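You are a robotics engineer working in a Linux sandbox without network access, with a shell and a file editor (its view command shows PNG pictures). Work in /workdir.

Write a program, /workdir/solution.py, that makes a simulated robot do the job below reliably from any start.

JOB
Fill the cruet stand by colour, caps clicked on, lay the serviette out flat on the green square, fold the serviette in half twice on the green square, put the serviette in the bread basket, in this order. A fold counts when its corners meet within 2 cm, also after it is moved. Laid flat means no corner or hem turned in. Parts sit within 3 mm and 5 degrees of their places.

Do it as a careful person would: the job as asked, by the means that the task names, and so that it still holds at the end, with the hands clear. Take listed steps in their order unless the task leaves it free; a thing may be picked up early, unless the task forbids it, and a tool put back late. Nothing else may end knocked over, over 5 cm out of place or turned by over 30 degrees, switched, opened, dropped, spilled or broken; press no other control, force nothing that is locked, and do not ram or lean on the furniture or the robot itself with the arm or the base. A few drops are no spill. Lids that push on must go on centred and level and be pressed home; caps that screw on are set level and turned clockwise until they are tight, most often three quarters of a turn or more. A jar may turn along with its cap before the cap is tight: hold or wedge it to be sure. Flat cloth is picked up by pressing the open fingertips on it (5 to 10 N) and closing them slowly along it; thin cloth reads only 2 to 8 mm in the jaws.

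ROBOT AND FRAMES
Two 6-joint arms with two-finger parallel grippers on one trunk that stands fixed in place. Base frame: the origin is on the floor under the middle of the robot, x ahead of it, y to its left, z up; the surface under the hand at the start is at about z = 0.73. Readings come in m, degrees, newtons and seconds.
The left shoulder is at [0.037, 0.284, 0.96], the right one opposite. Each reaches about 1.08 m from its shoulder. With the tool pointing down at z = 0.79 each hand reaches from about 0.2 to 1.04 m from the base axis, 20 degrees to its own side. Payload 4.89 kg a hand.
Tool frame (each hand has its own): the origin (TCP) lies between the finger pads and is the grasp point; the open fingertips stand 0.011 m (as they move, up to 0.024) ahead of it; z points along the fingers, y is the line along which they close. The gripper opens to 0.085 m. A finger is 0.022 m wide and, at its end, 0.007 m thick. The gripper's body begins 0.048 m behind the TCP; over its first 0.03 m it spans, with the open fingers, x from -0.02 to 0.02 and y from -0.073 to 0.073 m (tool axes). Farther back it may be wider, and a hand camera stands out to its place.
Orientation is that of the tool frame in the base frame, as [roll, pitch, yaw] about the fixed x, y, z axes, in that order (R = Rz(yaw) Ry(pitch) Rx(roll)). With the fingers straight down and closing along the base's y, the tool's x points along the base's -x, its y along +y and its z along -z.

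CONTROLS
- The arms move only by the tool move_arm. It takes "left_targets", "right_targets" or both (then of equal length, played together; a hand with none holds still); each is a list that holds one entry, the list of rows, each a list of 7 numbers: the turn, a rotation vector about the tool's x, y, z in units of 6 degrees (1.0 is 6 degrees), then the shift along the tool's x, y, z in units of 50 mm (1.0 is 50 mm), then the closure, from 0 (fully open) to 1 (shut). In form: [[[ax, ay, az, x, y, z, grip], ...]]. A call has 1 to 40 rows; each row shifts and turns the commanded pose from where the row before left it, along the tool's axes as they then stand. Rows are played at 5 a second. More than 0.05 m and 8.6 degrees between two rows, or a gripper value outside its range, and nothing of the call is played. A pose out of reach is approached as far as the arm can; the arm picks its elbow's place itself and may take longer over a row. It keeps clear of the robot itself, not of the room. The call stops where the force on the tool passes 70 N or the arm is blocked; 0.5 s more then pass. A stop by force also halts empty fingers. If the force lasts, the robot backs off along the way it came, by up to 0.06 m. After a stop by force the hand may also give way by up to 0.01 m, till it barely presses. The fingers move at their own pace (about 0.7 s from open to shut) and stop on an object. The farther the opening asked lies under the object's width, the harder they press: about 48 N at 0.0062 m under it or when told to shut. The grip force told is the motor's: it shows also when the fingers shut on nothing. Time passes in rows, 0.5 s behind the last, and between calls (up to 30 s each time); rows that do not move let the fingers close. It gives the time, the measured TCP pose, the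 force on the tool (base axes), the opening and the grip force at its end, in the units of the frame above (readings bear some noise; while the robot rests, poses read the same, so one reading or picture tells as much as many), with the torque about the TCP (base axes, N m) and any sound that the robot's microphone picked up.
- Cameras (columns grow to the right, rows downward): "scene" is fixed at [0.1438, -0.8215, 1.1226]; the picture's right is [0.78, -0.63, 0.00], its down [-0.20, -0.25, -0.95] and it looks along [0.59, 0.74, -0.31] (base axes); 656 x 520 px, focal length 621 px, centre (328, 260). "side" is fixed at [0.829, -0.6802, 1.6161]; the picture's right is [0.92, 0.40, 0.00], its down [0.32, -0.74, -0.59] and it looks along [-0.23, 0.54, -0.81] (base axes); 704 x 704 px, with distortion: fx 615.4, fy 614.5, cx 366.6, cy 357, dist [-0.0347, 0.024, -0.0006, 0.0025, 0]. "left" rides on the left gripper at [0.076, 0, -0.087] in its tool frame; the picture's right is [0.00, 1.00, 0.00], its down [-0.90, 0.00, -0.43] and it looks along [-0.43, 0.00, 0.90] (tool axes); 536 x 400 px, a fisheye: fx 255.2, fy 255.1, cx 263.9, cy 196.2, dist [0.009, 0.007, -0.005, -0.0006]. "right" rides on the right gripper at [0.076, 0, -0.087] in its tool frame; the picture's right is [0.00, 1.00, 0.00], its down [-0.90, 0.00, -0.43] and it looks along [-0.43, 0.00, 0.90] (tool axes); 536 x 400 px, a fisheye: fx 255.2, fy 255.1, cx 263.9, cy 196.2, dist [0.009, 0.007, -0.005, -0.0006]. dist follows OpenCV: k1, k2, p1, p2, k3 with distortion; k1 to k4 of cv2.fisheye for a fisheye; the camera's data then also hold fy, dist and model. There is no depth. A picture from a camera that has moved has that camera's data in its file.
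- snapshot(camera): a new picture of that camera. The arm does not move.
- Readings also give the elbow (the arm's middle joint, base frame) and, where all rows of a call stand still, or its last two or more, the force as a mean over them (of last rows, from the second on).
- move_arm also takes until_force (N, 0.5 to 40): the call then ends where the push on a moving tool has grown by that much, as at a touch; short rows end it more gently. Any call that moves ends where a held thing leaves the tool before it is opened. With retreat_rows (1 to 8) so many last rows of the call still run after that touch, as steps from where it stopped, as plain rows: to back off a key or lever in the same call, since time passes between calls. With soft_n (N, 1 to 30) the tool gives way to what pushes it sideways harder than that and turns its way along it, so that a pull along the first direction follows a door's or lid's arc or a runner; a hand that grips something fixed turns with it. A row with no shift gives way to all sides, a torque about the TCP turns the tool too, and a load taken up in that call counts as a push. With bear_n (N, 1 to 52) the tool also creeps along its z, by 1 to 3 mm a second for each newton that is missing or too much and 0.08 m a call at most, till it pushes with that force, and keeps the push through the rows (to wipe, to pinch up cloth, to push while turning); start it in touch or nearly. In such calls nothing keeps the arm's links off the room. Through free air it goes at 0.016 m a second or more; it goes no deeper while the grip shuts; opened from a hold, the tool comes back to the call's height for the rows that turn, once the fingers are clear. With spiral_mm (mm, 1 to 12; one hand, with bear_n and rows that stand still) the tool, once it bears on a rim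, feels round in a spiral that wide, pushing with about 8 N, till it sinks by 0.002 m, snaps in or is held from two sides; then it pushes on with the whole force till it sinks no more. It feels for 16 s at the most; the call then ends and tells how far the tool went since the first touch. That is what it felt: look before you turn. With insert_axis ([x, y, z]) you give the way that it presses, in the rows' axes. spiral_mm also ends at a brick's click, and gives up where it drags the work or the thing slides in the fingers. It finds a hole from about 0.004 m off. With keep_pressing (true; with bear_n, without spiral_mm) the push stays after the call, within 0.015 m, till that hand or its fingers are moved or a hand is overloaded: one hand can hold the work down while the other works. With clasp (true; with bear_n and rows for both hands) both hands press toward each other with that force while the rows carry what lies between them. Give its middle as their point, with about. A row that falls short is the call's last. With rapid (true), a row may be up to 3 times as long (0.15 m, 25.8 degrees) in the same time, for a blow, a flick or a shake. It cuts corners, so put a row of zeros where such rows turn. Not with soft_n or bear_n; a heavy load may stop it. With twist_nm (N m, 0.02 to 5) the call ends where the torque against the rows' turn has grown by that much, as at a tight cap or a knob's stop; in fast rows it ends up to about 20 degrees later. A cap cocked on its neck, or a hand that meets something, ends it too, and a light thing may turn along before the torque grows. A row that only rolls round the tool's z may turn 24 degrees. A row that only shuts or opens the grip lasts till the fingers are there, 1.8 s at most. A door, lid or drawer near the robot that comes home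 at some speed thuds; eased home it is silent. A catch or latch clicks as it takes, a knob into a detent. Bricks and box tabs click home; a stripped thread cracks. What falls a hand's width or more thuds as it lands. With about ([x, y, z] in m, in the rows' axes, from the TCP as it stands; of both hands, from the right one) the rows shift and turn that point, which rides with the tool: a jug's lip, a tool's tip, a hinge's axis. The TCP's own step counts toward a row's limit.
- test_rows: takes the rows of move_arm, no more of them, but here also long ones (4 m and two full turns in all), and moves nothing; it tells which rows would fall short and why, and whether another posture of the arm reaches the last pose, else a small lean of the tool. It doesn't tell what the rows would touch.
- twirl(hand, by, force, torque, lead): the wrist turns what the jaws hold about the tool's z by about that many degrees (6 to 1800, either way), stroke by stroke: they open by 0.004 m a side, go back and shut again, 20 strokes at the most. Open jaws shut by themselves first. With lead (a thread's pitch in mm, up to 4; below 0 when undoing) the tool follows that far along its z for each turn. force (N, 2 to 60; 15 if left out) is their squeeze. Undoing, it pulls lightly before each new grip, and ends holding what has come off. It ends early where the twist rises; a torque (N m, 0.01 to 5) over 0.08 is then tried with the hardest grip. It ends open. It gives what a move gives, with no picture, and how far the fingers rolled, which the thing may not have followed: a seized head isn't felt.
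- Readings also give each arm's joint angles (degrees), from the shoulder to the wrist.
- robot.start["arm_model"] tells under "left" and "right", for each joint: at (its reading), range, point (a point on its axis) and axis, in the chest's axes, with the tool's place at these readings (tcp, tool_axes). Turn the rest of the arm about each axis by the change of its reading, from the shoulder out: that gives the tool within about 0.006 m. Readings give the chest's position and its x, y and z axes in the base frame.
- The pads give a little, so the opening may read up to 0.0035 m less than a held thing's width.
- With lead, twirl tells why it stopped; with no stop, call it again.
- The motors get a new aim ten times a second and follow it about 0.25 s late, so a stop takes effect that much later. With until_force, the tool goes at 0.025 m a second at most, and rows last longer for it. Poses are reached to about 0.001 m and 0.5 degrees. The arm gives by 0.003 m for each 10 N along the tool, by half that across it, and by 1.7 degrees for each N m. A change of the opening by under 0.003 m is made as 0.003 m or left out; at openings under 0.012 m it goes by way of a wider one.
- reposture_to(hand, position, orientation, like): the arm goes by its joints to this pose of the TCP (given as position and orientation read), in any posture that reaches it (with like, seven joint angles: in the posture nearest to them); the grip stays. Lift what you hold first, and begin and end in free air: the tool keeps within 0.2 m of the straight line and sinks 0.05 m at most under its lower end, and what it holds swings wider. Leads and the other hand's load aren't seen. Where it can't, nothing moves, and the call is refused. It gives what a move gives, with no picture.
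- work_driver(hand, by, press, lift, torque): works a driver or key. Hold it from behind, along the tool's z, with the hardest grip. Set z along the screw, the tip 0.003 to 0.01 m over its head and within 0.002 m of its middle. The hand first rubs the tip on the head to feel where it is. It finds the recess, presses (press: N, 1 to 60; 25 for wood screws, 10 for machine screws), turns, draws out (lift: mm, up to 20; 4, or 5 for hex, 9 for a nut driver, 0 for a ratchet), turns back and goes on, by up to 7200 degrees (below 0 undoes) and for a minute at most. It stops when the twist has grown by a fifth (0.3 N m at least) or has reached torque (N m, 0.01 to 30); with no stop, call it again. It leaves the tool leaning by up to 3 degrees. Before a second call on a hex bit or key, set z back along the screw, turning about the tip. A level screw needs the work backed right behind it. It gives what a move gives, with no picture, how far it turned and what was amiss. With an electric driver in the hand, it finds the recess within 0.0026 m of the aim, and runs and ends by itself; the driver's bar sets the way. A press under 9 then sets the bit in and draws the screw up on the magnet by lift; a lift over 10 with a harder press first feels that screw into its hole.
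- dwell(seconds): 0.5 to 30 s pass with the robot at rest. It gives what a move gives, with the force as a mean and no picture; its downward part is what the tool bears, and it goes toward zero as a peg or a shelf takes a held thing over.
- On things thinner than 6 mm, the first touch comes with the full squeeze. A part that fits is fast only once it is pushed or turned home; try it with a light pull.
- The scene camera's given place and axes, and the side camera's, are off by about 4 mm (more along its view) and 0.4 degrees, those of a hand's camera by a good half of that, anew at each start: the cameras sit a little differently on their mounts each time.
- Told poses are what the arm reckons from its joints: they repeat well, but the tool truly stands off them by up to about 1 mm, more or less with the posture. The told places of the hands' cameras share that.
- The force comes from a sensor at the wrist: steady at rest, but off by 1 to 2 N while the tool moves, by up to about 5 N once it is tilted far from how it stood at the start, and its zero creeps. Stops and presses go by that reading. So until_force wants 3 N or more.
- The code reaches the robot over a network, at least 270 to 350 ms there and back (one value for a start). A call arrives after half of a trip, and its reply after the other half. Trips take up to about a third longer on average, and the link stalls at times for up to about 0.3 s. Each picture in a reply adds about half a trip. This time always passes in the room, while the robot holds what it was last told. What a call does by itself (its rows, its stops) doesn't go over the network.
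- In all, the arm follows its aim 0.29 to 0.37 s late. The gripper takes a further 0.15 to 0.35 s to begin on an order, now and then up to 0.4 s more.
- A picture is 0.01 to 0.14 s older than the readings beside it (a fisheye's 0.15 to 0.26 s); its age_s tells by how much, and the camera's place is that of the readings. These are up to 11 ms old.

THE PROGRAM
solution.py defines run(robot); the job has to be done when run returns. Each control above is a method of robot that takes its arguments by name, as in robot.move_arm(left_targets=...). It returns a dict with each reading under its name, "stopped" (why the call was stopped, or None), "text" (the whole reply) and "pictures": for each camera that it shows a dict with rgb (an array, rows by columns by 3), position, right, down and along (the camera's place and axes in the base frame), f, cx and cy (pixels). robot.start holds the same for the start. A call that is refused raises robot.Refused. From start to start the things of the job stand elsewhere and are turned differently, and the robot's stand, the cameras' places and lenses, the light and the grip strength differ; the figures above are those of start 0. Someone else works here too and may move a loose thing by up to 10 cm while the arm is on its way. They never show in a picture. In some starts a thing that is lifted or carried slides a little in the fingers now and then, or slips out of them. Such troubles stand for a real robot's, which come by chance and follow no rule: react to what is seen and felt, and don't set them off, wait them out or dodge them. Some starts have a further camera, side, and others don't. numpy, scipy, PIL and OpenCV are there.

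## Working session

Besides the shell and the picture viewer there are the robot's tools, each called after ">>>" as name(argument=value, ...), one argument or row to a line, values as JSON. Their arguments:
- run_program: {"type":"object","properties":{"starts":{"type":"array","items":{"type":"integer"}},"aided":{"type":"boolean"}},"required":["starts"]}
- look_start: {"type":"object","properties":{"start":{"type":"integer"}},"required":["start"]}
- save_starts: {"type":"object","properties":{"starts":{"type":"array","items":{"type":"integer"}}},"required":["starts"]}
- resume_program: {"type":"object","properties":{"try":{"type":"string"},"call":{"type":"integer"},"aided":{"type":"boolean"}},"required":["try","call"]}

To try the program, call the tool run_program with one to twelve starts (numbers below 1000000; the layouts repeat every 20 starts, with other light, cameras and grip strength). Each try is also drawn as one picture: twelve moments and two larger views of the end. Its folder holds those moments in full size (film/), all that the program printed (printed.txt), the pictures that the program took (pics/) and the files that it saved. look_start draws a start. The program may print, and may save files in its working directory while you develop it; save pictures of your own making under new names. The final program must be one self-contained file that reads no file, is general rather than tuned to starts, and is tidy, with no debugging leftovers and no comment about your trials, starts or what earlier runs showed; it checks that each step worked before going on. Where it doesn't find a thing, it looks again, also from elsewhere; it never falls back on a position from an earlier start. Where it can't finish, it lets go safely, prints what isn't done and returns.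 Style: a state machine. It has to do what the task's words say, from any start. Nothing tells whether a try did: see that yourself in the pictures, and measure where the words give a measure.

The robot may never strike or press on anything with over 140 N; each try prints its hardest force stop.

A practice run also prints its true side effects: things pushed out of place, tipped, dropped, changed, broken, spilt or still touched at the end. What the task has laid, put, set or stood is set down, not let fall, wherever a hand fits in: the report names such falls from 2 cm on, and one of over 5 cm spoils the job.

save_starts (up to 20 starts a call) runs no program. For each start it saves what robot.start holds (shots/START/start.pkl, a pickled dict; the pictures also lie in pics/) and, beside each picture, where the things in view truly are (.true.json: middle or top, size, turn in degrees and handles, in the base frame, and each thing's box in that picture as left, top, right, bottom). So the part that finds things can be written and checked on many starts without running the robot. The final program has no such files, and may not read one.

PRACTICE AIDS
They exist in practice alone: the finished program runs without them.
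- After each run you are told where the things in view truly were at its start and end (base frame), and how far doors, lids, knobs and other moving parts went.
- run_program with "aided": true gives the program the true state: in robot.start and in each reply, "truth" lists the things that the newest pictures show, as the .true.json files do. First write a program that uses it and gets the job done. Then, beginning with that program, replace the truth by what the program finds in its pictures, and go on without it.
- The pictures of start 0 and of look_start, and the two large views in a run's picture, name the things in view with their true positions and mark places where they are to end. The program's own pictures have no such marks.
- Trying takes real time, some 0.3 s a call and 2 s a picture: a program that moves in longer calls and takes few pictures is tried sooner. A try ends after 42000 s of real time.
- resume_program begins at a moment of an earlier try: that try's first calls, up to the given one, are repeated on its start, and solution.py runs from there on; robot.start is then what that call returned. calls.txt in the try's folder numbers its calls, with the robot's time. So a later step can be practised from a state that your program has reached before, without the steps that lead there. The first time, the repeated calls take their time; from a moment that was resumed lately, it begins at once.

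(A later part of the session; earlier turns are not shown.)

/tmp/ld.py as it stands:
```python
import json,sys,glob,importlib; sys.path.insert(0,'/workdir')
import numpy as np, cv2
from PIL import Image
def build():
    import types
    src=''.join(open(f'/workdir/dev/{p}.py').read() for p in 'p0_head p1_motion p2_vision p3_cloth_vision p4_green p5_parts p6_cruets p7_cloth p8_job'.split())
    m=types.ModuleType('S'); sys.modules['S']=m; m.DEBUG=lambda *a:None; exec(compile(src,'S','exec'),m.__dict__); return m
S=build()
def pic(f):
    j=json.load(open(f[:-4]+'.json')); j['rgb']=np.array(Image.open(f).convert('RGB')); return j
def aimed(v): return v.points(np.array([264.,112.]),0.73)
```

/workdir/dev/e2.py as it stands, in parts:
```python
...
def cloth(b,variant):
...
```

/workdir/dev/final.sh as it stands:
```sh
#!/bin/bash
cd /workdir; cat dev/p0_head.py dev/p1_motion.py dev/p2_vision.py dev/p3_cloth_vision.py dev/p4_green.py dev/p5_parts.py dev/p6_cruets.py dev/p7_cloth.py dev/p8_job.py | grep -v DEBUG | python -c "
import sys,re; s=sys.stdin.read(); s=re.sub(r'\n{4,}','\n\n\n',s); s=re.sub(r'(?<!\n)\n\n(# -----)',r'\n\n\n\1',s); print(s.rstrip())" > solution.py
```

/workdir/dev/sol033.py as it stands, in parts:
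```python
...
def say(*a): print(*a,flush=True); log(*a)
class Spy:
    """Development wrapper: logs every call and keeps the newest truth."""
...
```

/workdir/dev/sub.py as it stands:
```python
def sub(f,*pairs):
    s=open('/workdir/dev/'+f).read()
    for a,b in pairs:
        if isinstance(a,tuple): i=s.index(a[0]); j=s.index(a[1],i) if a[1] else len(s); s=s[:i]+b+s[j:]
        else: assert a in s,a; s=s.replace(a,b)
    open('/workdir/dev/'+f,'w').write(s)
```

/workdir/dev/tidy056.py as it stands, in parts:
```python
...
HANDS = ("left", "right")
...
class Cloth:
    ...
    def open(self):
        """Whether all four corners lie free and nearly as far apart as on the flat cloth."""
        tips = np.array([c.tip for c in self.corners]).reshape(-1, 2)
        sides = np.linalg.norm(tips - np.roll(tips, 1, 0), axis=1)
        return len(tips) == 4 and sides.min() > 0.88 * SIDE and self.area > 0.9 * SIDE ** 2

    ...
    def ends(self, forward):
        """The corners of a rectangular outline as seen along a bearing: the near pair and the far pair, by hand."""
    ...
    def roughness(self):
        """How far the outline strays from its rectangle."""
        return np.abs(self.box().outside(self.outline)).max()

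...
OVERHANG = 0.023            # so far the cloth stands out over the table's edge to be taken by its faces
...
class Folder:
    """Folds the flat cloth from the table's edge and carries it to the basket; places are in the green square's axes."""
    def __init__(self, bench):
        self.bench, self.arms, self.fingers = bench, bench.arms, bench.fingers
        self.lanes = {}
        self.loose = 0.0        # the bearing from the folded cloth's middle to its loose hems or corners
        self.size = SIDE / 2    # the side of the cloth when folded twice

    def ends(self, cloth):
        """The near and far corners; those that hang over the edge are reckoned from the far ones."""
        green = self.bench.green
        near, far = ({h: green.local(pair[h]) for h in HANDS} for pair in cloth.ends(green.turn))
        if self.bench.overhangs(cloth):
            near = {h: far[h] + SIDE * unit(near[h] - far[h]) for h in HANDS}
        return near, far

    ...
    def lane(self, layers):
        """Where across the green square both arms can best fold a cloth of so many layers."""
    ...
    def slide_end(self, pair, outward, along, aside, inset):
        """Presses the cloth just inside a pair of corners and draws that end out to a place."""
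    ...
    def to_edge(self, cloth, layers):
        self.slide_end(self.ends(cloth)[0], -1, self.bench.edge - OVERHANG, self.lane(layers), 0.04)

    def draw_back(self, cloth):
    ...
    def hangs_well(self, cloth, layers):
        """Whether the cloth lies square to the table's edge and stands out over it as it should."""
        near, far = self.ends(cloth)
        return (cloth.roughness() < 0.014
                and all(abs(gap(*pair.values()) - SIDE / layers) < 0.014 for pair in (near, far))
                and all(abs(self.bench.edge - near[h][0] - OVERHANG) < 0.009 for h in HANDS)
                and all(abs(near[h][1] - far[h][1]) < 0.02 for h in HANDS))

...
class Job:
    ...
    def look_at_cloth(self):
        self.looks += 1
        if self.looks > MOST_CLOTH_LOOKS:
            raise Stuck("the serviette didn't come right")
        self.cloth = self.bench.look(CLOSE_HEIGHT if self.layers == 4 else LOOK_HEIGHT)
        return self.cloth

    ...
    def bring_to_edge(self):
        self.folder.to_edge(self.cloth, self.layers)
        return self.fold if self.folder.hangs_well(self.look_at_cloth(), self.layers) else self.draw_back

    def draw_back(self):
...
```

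```bash
cd /workdir/dev; python - <<'E'
from sub import sub
sub('p7_cloth.py',
("""        self.lanes = {}
        self.loose""","""        self.lanes = {}
        self.further = {1: 0.0, 2: 0.0}     # by layers: how much further the cloth has to be slid to the edge
        self.loose"""),
("""        self.slide_end(self.ends(cloth)[0], -1, self.bench.edge - OVERHANG, self.lane(layers), 0.04)
""","""        further = self.further[layers]
        self.slide_end(self.ends(cloth)[0], -1, self.bench.edge - OVERHANG - further, self.lane(layers), 0.04 + further)

    def correct_aim(self, cloth, layers):
        \"\"\"Makes the next slide to the edge take up half of what the last one missed by, if that was little.\"\"\"
        missed = OVERHANG - np.mean([self.bench.edge - corner[0] for corner in self.ends(cloth)[0].values()])
        if abs(missed) < 0.018:
            self.further[layers] = np.clip(self.further[layers] + missed / 2, -0.008, 0.008)
"""))
sub('p8_job.py',
("""        return self.fold if self.folder.hangs_well(self.look_at_cloth(), self.layers) else self.draw_back
""","""        if self.folder.hangs_well(self.look_at_cloth(), self.layers):
            return self.fold
        self.folder.correct_aim(self.cloth, self.layers)
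        return self.draw_back
"""))
E
cat > /workdir/dev/dbg_edge.py <<'E'

_run=run
DEBUG=log
_hw=Folder.hangs_well
def hw(self,cloth,layers):
    ok=_hw(self,cloth,layers); near,far=self.ends(cloth)
    say('HANGS',layers,ok,'over',[round(1e3*(self.bench.edge-near[h][0]),1) for h in HANDS],'further',round(1e3*self.further[layers],1),'rough',round(1e3*cloth.roughness(),1))
    return ok
Folder.hangs_well=hw
def run(robot): _run(Spy(robot))
E
cd /workdir; dev/final.sh; diff solution.py dev/tidy056.py; awk 'length>125' solution.py; python -c "import solution"; cp solution.py dev/tidy059.py; grep -n "def ends" -A14 dev/p3_cloth_vision.py; grep -n "def look" -A32 dev/p4_green.py; dev/mk.sh dev/dbg_edge.py
```

```text
1883d1882
<         self.further = {1: 0.0, 2: 0.0}     # by layers: how much further the cloth has to be slid to the edge
1935,1942c1934
<         further = self.further[layers]
<         self.slide_end(self.ends(cloth)[0], -1, self.bench.edge - OVERHANG - further, self.lane(layers), 0.04 + further)
< 
<     def correct_aim(self, cloth, layers):
<         """Makes the next slide to the edge take up half of what the last one missed by, if that was little."""
<         missed = OVERHANG - np.mean([self.bench.edge - corner[0] for corner in self.ends(cloth)[0].values()])
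<         if abs(missed) < 0.018:
<             self.further[layers] = np.clip(self.further[layers] + missed / 2, -0.008, 0.008)
---
>         self.slide_end(self.ends(cloth)[0], -1, self.bench.edge - OVERHANG, self.lane(layers), 0.04)
2192,2195c2184
<         if self.folder.hangs_well(self.look_at_cloth(), self.layers):
<             return self.fold
<         self.folder.correct_aim(self.cloth, self.layers)
<         return self.draw_back
---
>         return self.fold if self.folder.hangs_well(self.look_at_cloth(), self.layers) else self.draw_back
173:    def ends(self, forward):
174-        """The corners of a rectangular outline as seen along a bearing: the near pair and the far pair, by hand."""
175-        box = self.box().facing(forward)
176-        local, pairs = box.local(self.outline), ({}, {})
177-        for (pair, end), hand in itertools.product(zip(pairs, (-1, 1)), HANDS):
178-            signs = np.array([end, SIGN[hand]])
179-            beside = np.abs(box.size / 2 - local * signs - 0.025) < 0.015
180-            extents = [(local * signs)[beside[:, 1 - k] & (local[:, k] * signs[k] > 0), k] for k in (0, 1)]
181-            pair[hand] = box.point(*signs * [np.median(e) if len(e) else box.size[k] / 2 for k, e in enumerate(extents)])
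182-        return pairs
183-
184-    def roughness(self):
185-        """How far the outline strays from its rectangle."""
186-        return np.abs(self.box().outside(self.outline)).max()
187-
```

>>> run_program(
  starts=[247],
)

```text
start 247: the program ran to its end; ended at 823 s after 381 calls; force stops 0; side effects: none; picture: runs/058_start247/film.png
truly, at the start (base frame, m): cruet stand middle [0.699, -0.435, 0.742], turned -90.0 degrees; oil cruet middle [0.58, -0.533, 0.78], turned -82.0 degrees; vinegar cruet middle [0.6, -0.296, 0.78], turned -90.0 degrees; salt cruet middle [0.596, -0.36, 0.757], turned 22.0 degrees; pepper cruet middle [0.549, -0.432, 0.757], turned -109.0 degrees; oil cap middle [0.514, -0.29, 0.739], turned -108.0 degrees; vinegar cap middle [0.532, -0.374, 0.739], turned -35.0 degrees; salt cap middle [0.502, -0.526, 0.739], turned 5.0 degrees; pepper cap middle [0.532, -0.212, 0.739], turned -137.0 degrees; serviette middle [0.677, -0.117, 0.745], its own corners [[0.668, -0.062, 0.73], [0.601, -0.103, 0.731], [0.68, -0.248, 0.731], [0.766, -0.118, 0.731]], 33% lying open; green square top [0.7, 0.25, 0.73], turned -90.0 degrees; basket top [0.853, -0.42, 0.734], turned -90.0 degrees
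truly, at the end (base frame, m): cruet stand middle [0.7, -0.435, 0.742], turned -90.0 degrees; oil cruet middle [0.699, -0.342, 0.788], turned -80.0 degrees; vinegar cruet middle [0.7, -0.408, 0.788], turned -89.0 degrees; salt cruet middle [0.701, -0.471, 0.765], turned 23.0 degrees; pepper cruet middle [0.701, -0.532, 0.765], turned -109.0 degrees; oil cap middle [0.699, -0.342, 0.838], turned -157.0 degrees; vinegar cap middle [0.7, -0.408, 0.838], turned -94.0 degrees; salt cap middle [0.701, -0.471, 0.793], turned -44.0 degrees; pepper cap middle [0.701, -0.532, 0.793], turned -137.0 degrees; serviette middle [0.858, -0.409, 0.74], its own corners [[0.817, -0.504, 0.735], [0.821, -0.497, 0.739], [0.819, -0.499, 0.74], [0.817, -0.493, 0.745]], 25% lying open; green square top [0.7, 0.25, 0.73], turned -90.0 degrees; basket top [0.853, -0.42, 0.734], turned -90.0 degrees
HANGS 1 True over [np.float64(19.3), np.float64(21.9)] further 0.0 rough 5.4
HANGS 2 True over [np.float64(20.2), np.float64(15.8)] further 0.0 rough 3.6
Done: the stand is filled and the folded serviette lies in the basket.
```

```bash
cd /workdir; ls runs | tail -3; grep -n "HANGS" -B14 runs/058_start247/log.txt | cut -c1-170 | tail -42; cat dev/mounts.py | head -5; sed -n '/^class Bench/,/def find_green/p' dev/p4_green.py; grep -n "def look" -A28 dev/p*_*.py | grep -v "p7_0\|p7_old" | head -80
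```

```text
056_start255
057_start255
058_start247
343-#267 t3245 c589.1 test_rows   every row is in reach
344-#268 t3248 c589.1 test_rows   every row is in reach
345-#269 t3250 c589.1 test_rows   every row is in reach
346-#270 t3253 c589.1 test_rows   every row is in reach
347-#271 t3256 c589.1 test_rows   every row is in reach
348-#272 t3258 c589.1 test_rows   every row is in reach
349-#273 t3285 c599.4 mv   L[0.6095, 0.3643, 0.784] F[0.7, 1.0, -0.4] w0.0 R[0.614, 0.11, 0.7849] F[-0.4, 0.0, 0.8] w0.0
350-#274 t3298 c600.7 mv   L[0.6099, 0.3644, 0.7583] F[0.4, 0.5, -0.2] w0.0 R[0.6141, 0.1096, 0.7574] F[-0.2, -0.2, 0.8] w0.0
351-#275 t3325 c602.5 mv {'bear_n': 6}  L[0.6101, 0.3644, 0.7549] F[-1.1, 0.7, 6.9] w0.0 R[0.6143, 0.1097, 0.7546] F[-0.7, -0.7, 3.4] w0.0
352-#276 t3379 c605.7 mv {'bear_n': 6}  L[0.4891, 0.3763, 0.7548] F[1.8, 0.5, 6.0] w0.0 R[0.4875, 0.1227, 0.7546] F[1.2, -0.2, 5.7] w0.0
353-#277 t3399 c607.1 mv   L[0.4877, 0.3766, 0.7921] F[0.4, 0.5, -0.8] w0.0 R[0.4867, 0.1221, 0.7916] F[-0.5, -0.5, 0.1] w0.0
354-#278 t3428 c611.5 mv   R[0.4795, -0.3802, 1.0595] F[-0.1, 0.2, 0.1] w0.04
355-#279 t3447 c614.9 mv   L[0.6591, 0.2495, 1.0746] F[0.6, 1.0, -0.9] w0.0853
356-#280 t3451 c614.9 snapshot {'camera': 'left'} 
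357:HANGS 1 True over [np.float64(19.3), np.float64(21.9)] further 0.0 rough 5.4
--
404-#327 t4046 c677.6 mv {'bear_n': 6}  L[0.7967, 0.2282, 0.7556] F[0.9, 2.0, 5.1] w0.0 R[0.5245, 0.2711, 0.755] F[-0.5, -1.4, 5.2] w0.0
405-#328 t4063 c678.9 mv   L[0.796, 0.2275, 0.7918] F[0.5, 0.7, -1.1] w0.0 R[0.5234, 0.2704, 0.7917] F[-0.1, -0.1, 0.2] w0.0
406-#329 t4085 c683.9 mv   R[0.481, -0.3807, 1.0585] F[-0.9, 0.5, 0.5] w0.0405
407-#330 t4098 c687.1 mv   L[0.7256, 0.249, 1.0748] F[0.8, 1.3, -0.6] w0.0853
408-#331 t4101 c687.1 snapshot {'camera': 'left'} 
409-#332 t4119 c692.3 mv   L[0.5412, 0.2847, 0.7852] F[1.3, 1.2, 1.4] w0.0 R[0.567, 0.1656, 0.786] F[0.1, 0.1, -0.5] w0.0
410-#333 t4130 c693.7 mv   L[0.5418, 0.2837, 0.7591] F[0.6, 1.2, 1.5] w0.0 R[0.5675, 0.1642, 0.7592] F[-0.3, 1.5, -1.7] w0.0
411-#334 t4151 c695.4 mv {'bear_n': 6}  L[0.5424, 0.2829, 0.7563] F[0.5, 0.7, 1.0] w0.0 R[0.5672, 0.1669, 0.7552] F[-0.3, -1.5, 7.2] w0.0
412-#335 t4171 c697.2 mv {'bear_n': 6}  L[0.5421, 0.2825, 0.7554] F[0.5, 1.4, 7.0] w0.0 R[0.5674, 0.1669, 0.7553] F[-0.2, -0.7, 5.4] w0.0
413-#336 t4205 c699.5 mv {'bear_n': 6}  L[0.4886, 0.3107, 0.7552] F[3.2, -1.2, 12.8] w0.0 R[0.4876, 0.1889, 0.755] F[2.0, 0.0, 4.5] w0.0
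414-#337 t4223 c700.9 mv   L[0.4872, 0.3108, 0.7916] F[0.6, 0.9, 0.4] w0.0 R[0.4869, 0.1883, 0.7923] F[0.0, 0.5, -1.7] w0.0
415-#338 t4250 c705.7 mv   R[0.4808, -0.3798, 1.0595] F[-0.5, 0.6, -0.1] w0.0405
416-#339 t4266 c708.9 mv   L[0.6596, 0.2498, 1.0736] F[0.4, 0.0, -0.8] w0.0853
417-#340 t4269 c708.9 snapshot {'camera': 'left'} 
418:HANGS 2 True over [np.float64(20.2), np.float64(15.8)] further 0.0 rough 3.6
MOUNTS={(0.697, -0.539): {'left': [-0.00011, -0.0015, 6e-05, -0.00156, 0.00017, 0.00048], 'right': [0.00138, 0.00125, -0.00023, -0.00083, 0.00047, -0.00138]}, (0.591, -0.396): {'left': [-0.00129, 0.00018, -0.00135, 0.00039, 0.00038, 0.00082], 'right': [-0.00308, -0.00037, -0.00016, -0.00144, -0.0004, -5e-05]}, (0.603, -0.344): {'left': [0.00012, -0.00069, 0.00189, -0.001, 0.00036, -0.00089], 'right': [-0.00141, 0.00584, -0.00058, 0.00154, 0.0, -0.00022]}, (0.702, -0.416): {'left': [5e-05, 0.0003, -6e-05, -0.00022, -0.00019, 0.00114], 'right': [0.00143, 0.00565, 0.0012, -0.0016, -0.00025, 0.00146]}, (0.643, -0.407): {'left': [0.0, 0.0, 0.0, 0.0, 0.0, 0.0], 'right': [-0.00178, 0.00637, -0.00062, 0.00112, 0.0012, -0.00237]}, (0.697, -0.385): {'left': [0.00197, -0.00225, -0.00103, 0.00021, 0.00013, -0.00067], 'right': [-0.0027, 0.00067, 0.00011, -0.00092, -0.0017, 0.00017]}, (0.654, -0.422): {'left': [0.0, 0.0, 0.0, 0.0, 0.0, 0.0], 'right': [0.00041, 0.0055, 0.0011, -0.00172, -0.00257, 0.00233]}, (0.587, -0.369): {'left': [0.00198, -0.00147, 0.00075, -0.00049, 0.00143, -0.00139], 'right': [-0.00341, 0.00136, -0.00087, 0.00016, 0.0032, 0.00066]}, (0.571, -0.478): {'left': [-0.00422, -0.00031, -0.00103, 0.00344, 0.00209, 0.00338], 'right': [0.00066, 0.00687, -0.00111, 0.00212, -0.00196, -0.00145]}, (0.593, -0.423): {'left': [-0.00118, -0.00116, -0.00033, 0.00036, -0.0008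, 0.0006], 'right': [-0.00155, 0.00274, -0.00149, -0.00061, -0.00034, 0.00394]}, (0.586, -0.309): {'left': [0.00242, -0.00095, 0.00406, -0.00035, -0.00116, -0.00179], 'right': [0.00016, 0.00173, -0.00075, 0.0002, -0.00086, -0.0005]}, (0.599, -0.437): {'left': [-0.00199, 0.00225, 0.00077, 0.00042, 0.00146, 0.00331], 'right': [0.00297, 0.00012, -7e-05, 9e-05, 0.00279, 0.00171]}}
dev/p2_vision.py:154:    def look(self, hand, xy, height, yaw=0.0):
dev/p2_vision.py-155-        self.arms.park(other(hand))
dev/p2_vision.py-156-        self.arms.travel(hand, self.viewpoint(hand, xy, height, yaw))
dev/p2_vision.py-157-        return self.take(hand)
dev/p2_vision.py-158-
dev/p2_vision.py-159-    def calibrate(self, hand, sightings, misfit, guess):
dev/p2_vision.py-160-        """Fits the camera's mount and a landmark's figures to (view, pixels, label) sightings of that landmark."""
dev/p2_vision.py-161-        def residuals(x):
dev/p2_vision.py-162-            errors = [misfit(x[6:], View(view.picture, x[:6]), pixels, label).ravel() for view, pixels, label in sightings]
dev/p2_vision.py-163-            return np.concatenate([e / (0.0003 * np.sqrt(len(e))) for e in errors] + [x[:3] / 0.005, x[3:6] / 0.003])
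dev/p2_vision.py-164-
dev/p2_vision.py-165-        fit = least_squares(residuals, np.r_[self.mount[hand], guess], x_scale=0.001, loss="soft_l1")
dev/p2_vision.py-166-        self.mount[hand] = fit.x[:6]
dev/p2_vision.py-167-        return fit.x[6:]
dev/p2_vision.py-168-
dev/p2_vision.py-169-
--
--
--
dev/p7_cloth.py:199:    def look(self, height):
dev/p7_cloth.py-200-        """Finds the cloth, first where it was last, and takes it in from above."""
dev/p7_cloth.py-201-        places = [self.green.point(*place) for place in ((0, -0.3), (0, 0), (0.1, -0.6), (0, 0.3), (0.25, -0.2))]
dev/p7_cloth.py-202-        for xy in places if self.where is None else [self.where] + places:
dev/p7_cloth.py-203-            for _ in range(4):
dev/p7_cloth.py-204-                plan = Plan(self.eyes.look(self.hand_for(xy), xy, height), xy, 0.32)
dev/p7_cloth.py-205-                cloth = Cloth(plan, self.on_table(plan.xy, 0.006))
dev/p7_cloth.py-206-                if not cloth.found:
dev/p7_cloth.py-207-                    break
dev/p7_cloth.py-208-                self.where = (cloth.points.min(0) + cloth.points.max(0)) / 2
dev/p7_cloth.py-209-                if cloth.whole and gap(self.where, xy) < 0.07:
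dev/p7_cloth.py-210-                    return cloth
dev/p7_cloth.py-211-                xy, height = self.where, height + (0 if cloth.whole else 0.04)
dev/p7_cloth.py-212-        raise Stuck("the serviette is not to be seen")
dev/p7_cloth.py-213-
dev/p7_cloth.py:214:    def look_again(self, cloth):
dev/p7_cloth.py-215-        """Adds a picture from farther left, which shows whether the corners lie on the table."""
dev/p7_cloth.py-216-        second = self.eyes.look("left", self.where + [0, 0.14], LOOK_HEIGHT)
dev/p7_cloth.py-217-        return Cloth(cloth.plan, cloth.table, Plan(second, self.where, 0.32))
dev/p7_cloth.py-218-
dev/p7_cloth.py-219-    def on_table(self, points, margin):
dev/p7_cloth.py-220-        """Whether points lie so far clear of the table's near edge."""
dev/p7_cloth.py-221-        return self.green.local(points)[..., 0] > self.edge + margin
dev/p7_cloth.py-222-
dev/p7_cloth.py-223-    def overhangs(self, cloth):
dev/p7_cloth.py-224-        return not self.on_table(cloth.outline, 0.009).all()
dev/p7_cloth.py-225-
dev/p7_cloth.py-226-    def on_green(self, cloth):
dev/p7_cloth.py-227-        return self.green.outside(cloth.outline).max() < 0.0
dev/p7_cloth.py-228-
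dev/p7_cloth.py-229-    def in_basket(self, cloth):
dev/p7_cloth.py-230-        """Whether all of the cloth is seen through the basket's mouth."""
dev/p7_cloth.py-231-        view = cloth.plan.view
dev/p7_cloth.py-232-        mouth = view.points(view.showing(cloth.outline), RIM)
dev/p7_cloth.py-233-        return self.basket is not None and self.basket.outside(mouth).max() < 0.008
dev/p7_cloth.py-234-
dev/p7_cloth.py-235-
dev/p7_cloth.py-236-# ---------------------------------------------------------------- spreading the serviette
dev/p7_cloth.py-237-
dev/p7_cloth.py-238-CORNER_GRIP = 0.036         # from a corner's tip to where it is pinched
dev/p7_cloth.py-239-CORNER_PRESS = 0.024        # and to where a fingertip slides it
dev/p7_cloth.py-240-
dev/p7_cloth.py-241-
dev/p7_cloth.py-242-def lay_path(end, trail, length):
--
--
dev/p8_job.py:85:    def look_at_cloth(self):
dev/p8_job.py-86-        self.looks += 1
dev/p8_job.py-87-        if self.looks > MOST_CLOTH_LOOKS:
dev/p8_job.py-88-            raise Stuck("the serviette didn't come right")
dev/p8_job.py-89-        self.cloth = self.bench.look(CLOSE_HEIGHT if self.layers == 4 else LOOK_HEIGHT)
dev/p8_job.py-90-        return self.cloth
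dev/p8_job.py-91-
dev/p8_job.py-92-    def check_cloth(self):
dev/p8_job.py-93-        """Looks at the cloth and picks the step that it is ready for."""
dev/p8_job.py-94-        bench, folder, cloth = self.bench, self.folder, self.look_at_cloth()
dev/p8_job.py-95-        if self.layers == 2 and cloth.folded(4):
dev/p8_job.py-96-            self.layers = 4
dev/p8_job.py-97-            bench.find_basket()
dev/p8_job.py-98-        if self.layers == 4 and folder.keeps_shape(cloth):
dev/p8_job.py-99-            if bench.in_basket(cloth):
```

```bash
cd /workdir; cp dev/tidy056.py solution.py; cmp solution.py runs/056_start255/solution.py && echo "identical to the file of run 056"; python -c "import solution; print('imports')"; grep -c "DEBUG\|Spy\|open(" solution.py; cd /tmp; timeout 120 python ver.py 058 247
```

```text
identical to the file of run 056
imports
1
247 299_left [292, 293] edge -23 | 336_left [146, 296] edge -33 | 399_left [147, 150] edge -85 | 427_right [154, 145] edge +564
```

View /tmp/a.png

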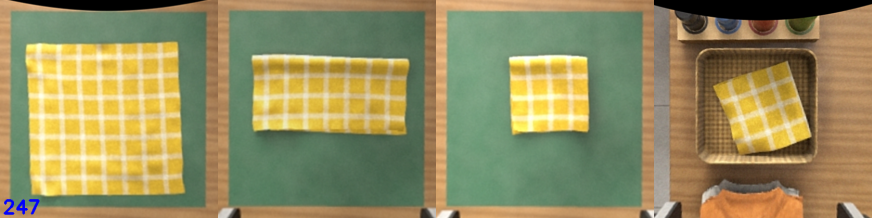

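```bash
cd /workdir; grep -n "DEBUG\|Spy\|open(" solution.py
```

```text
552:    def open(self):
```

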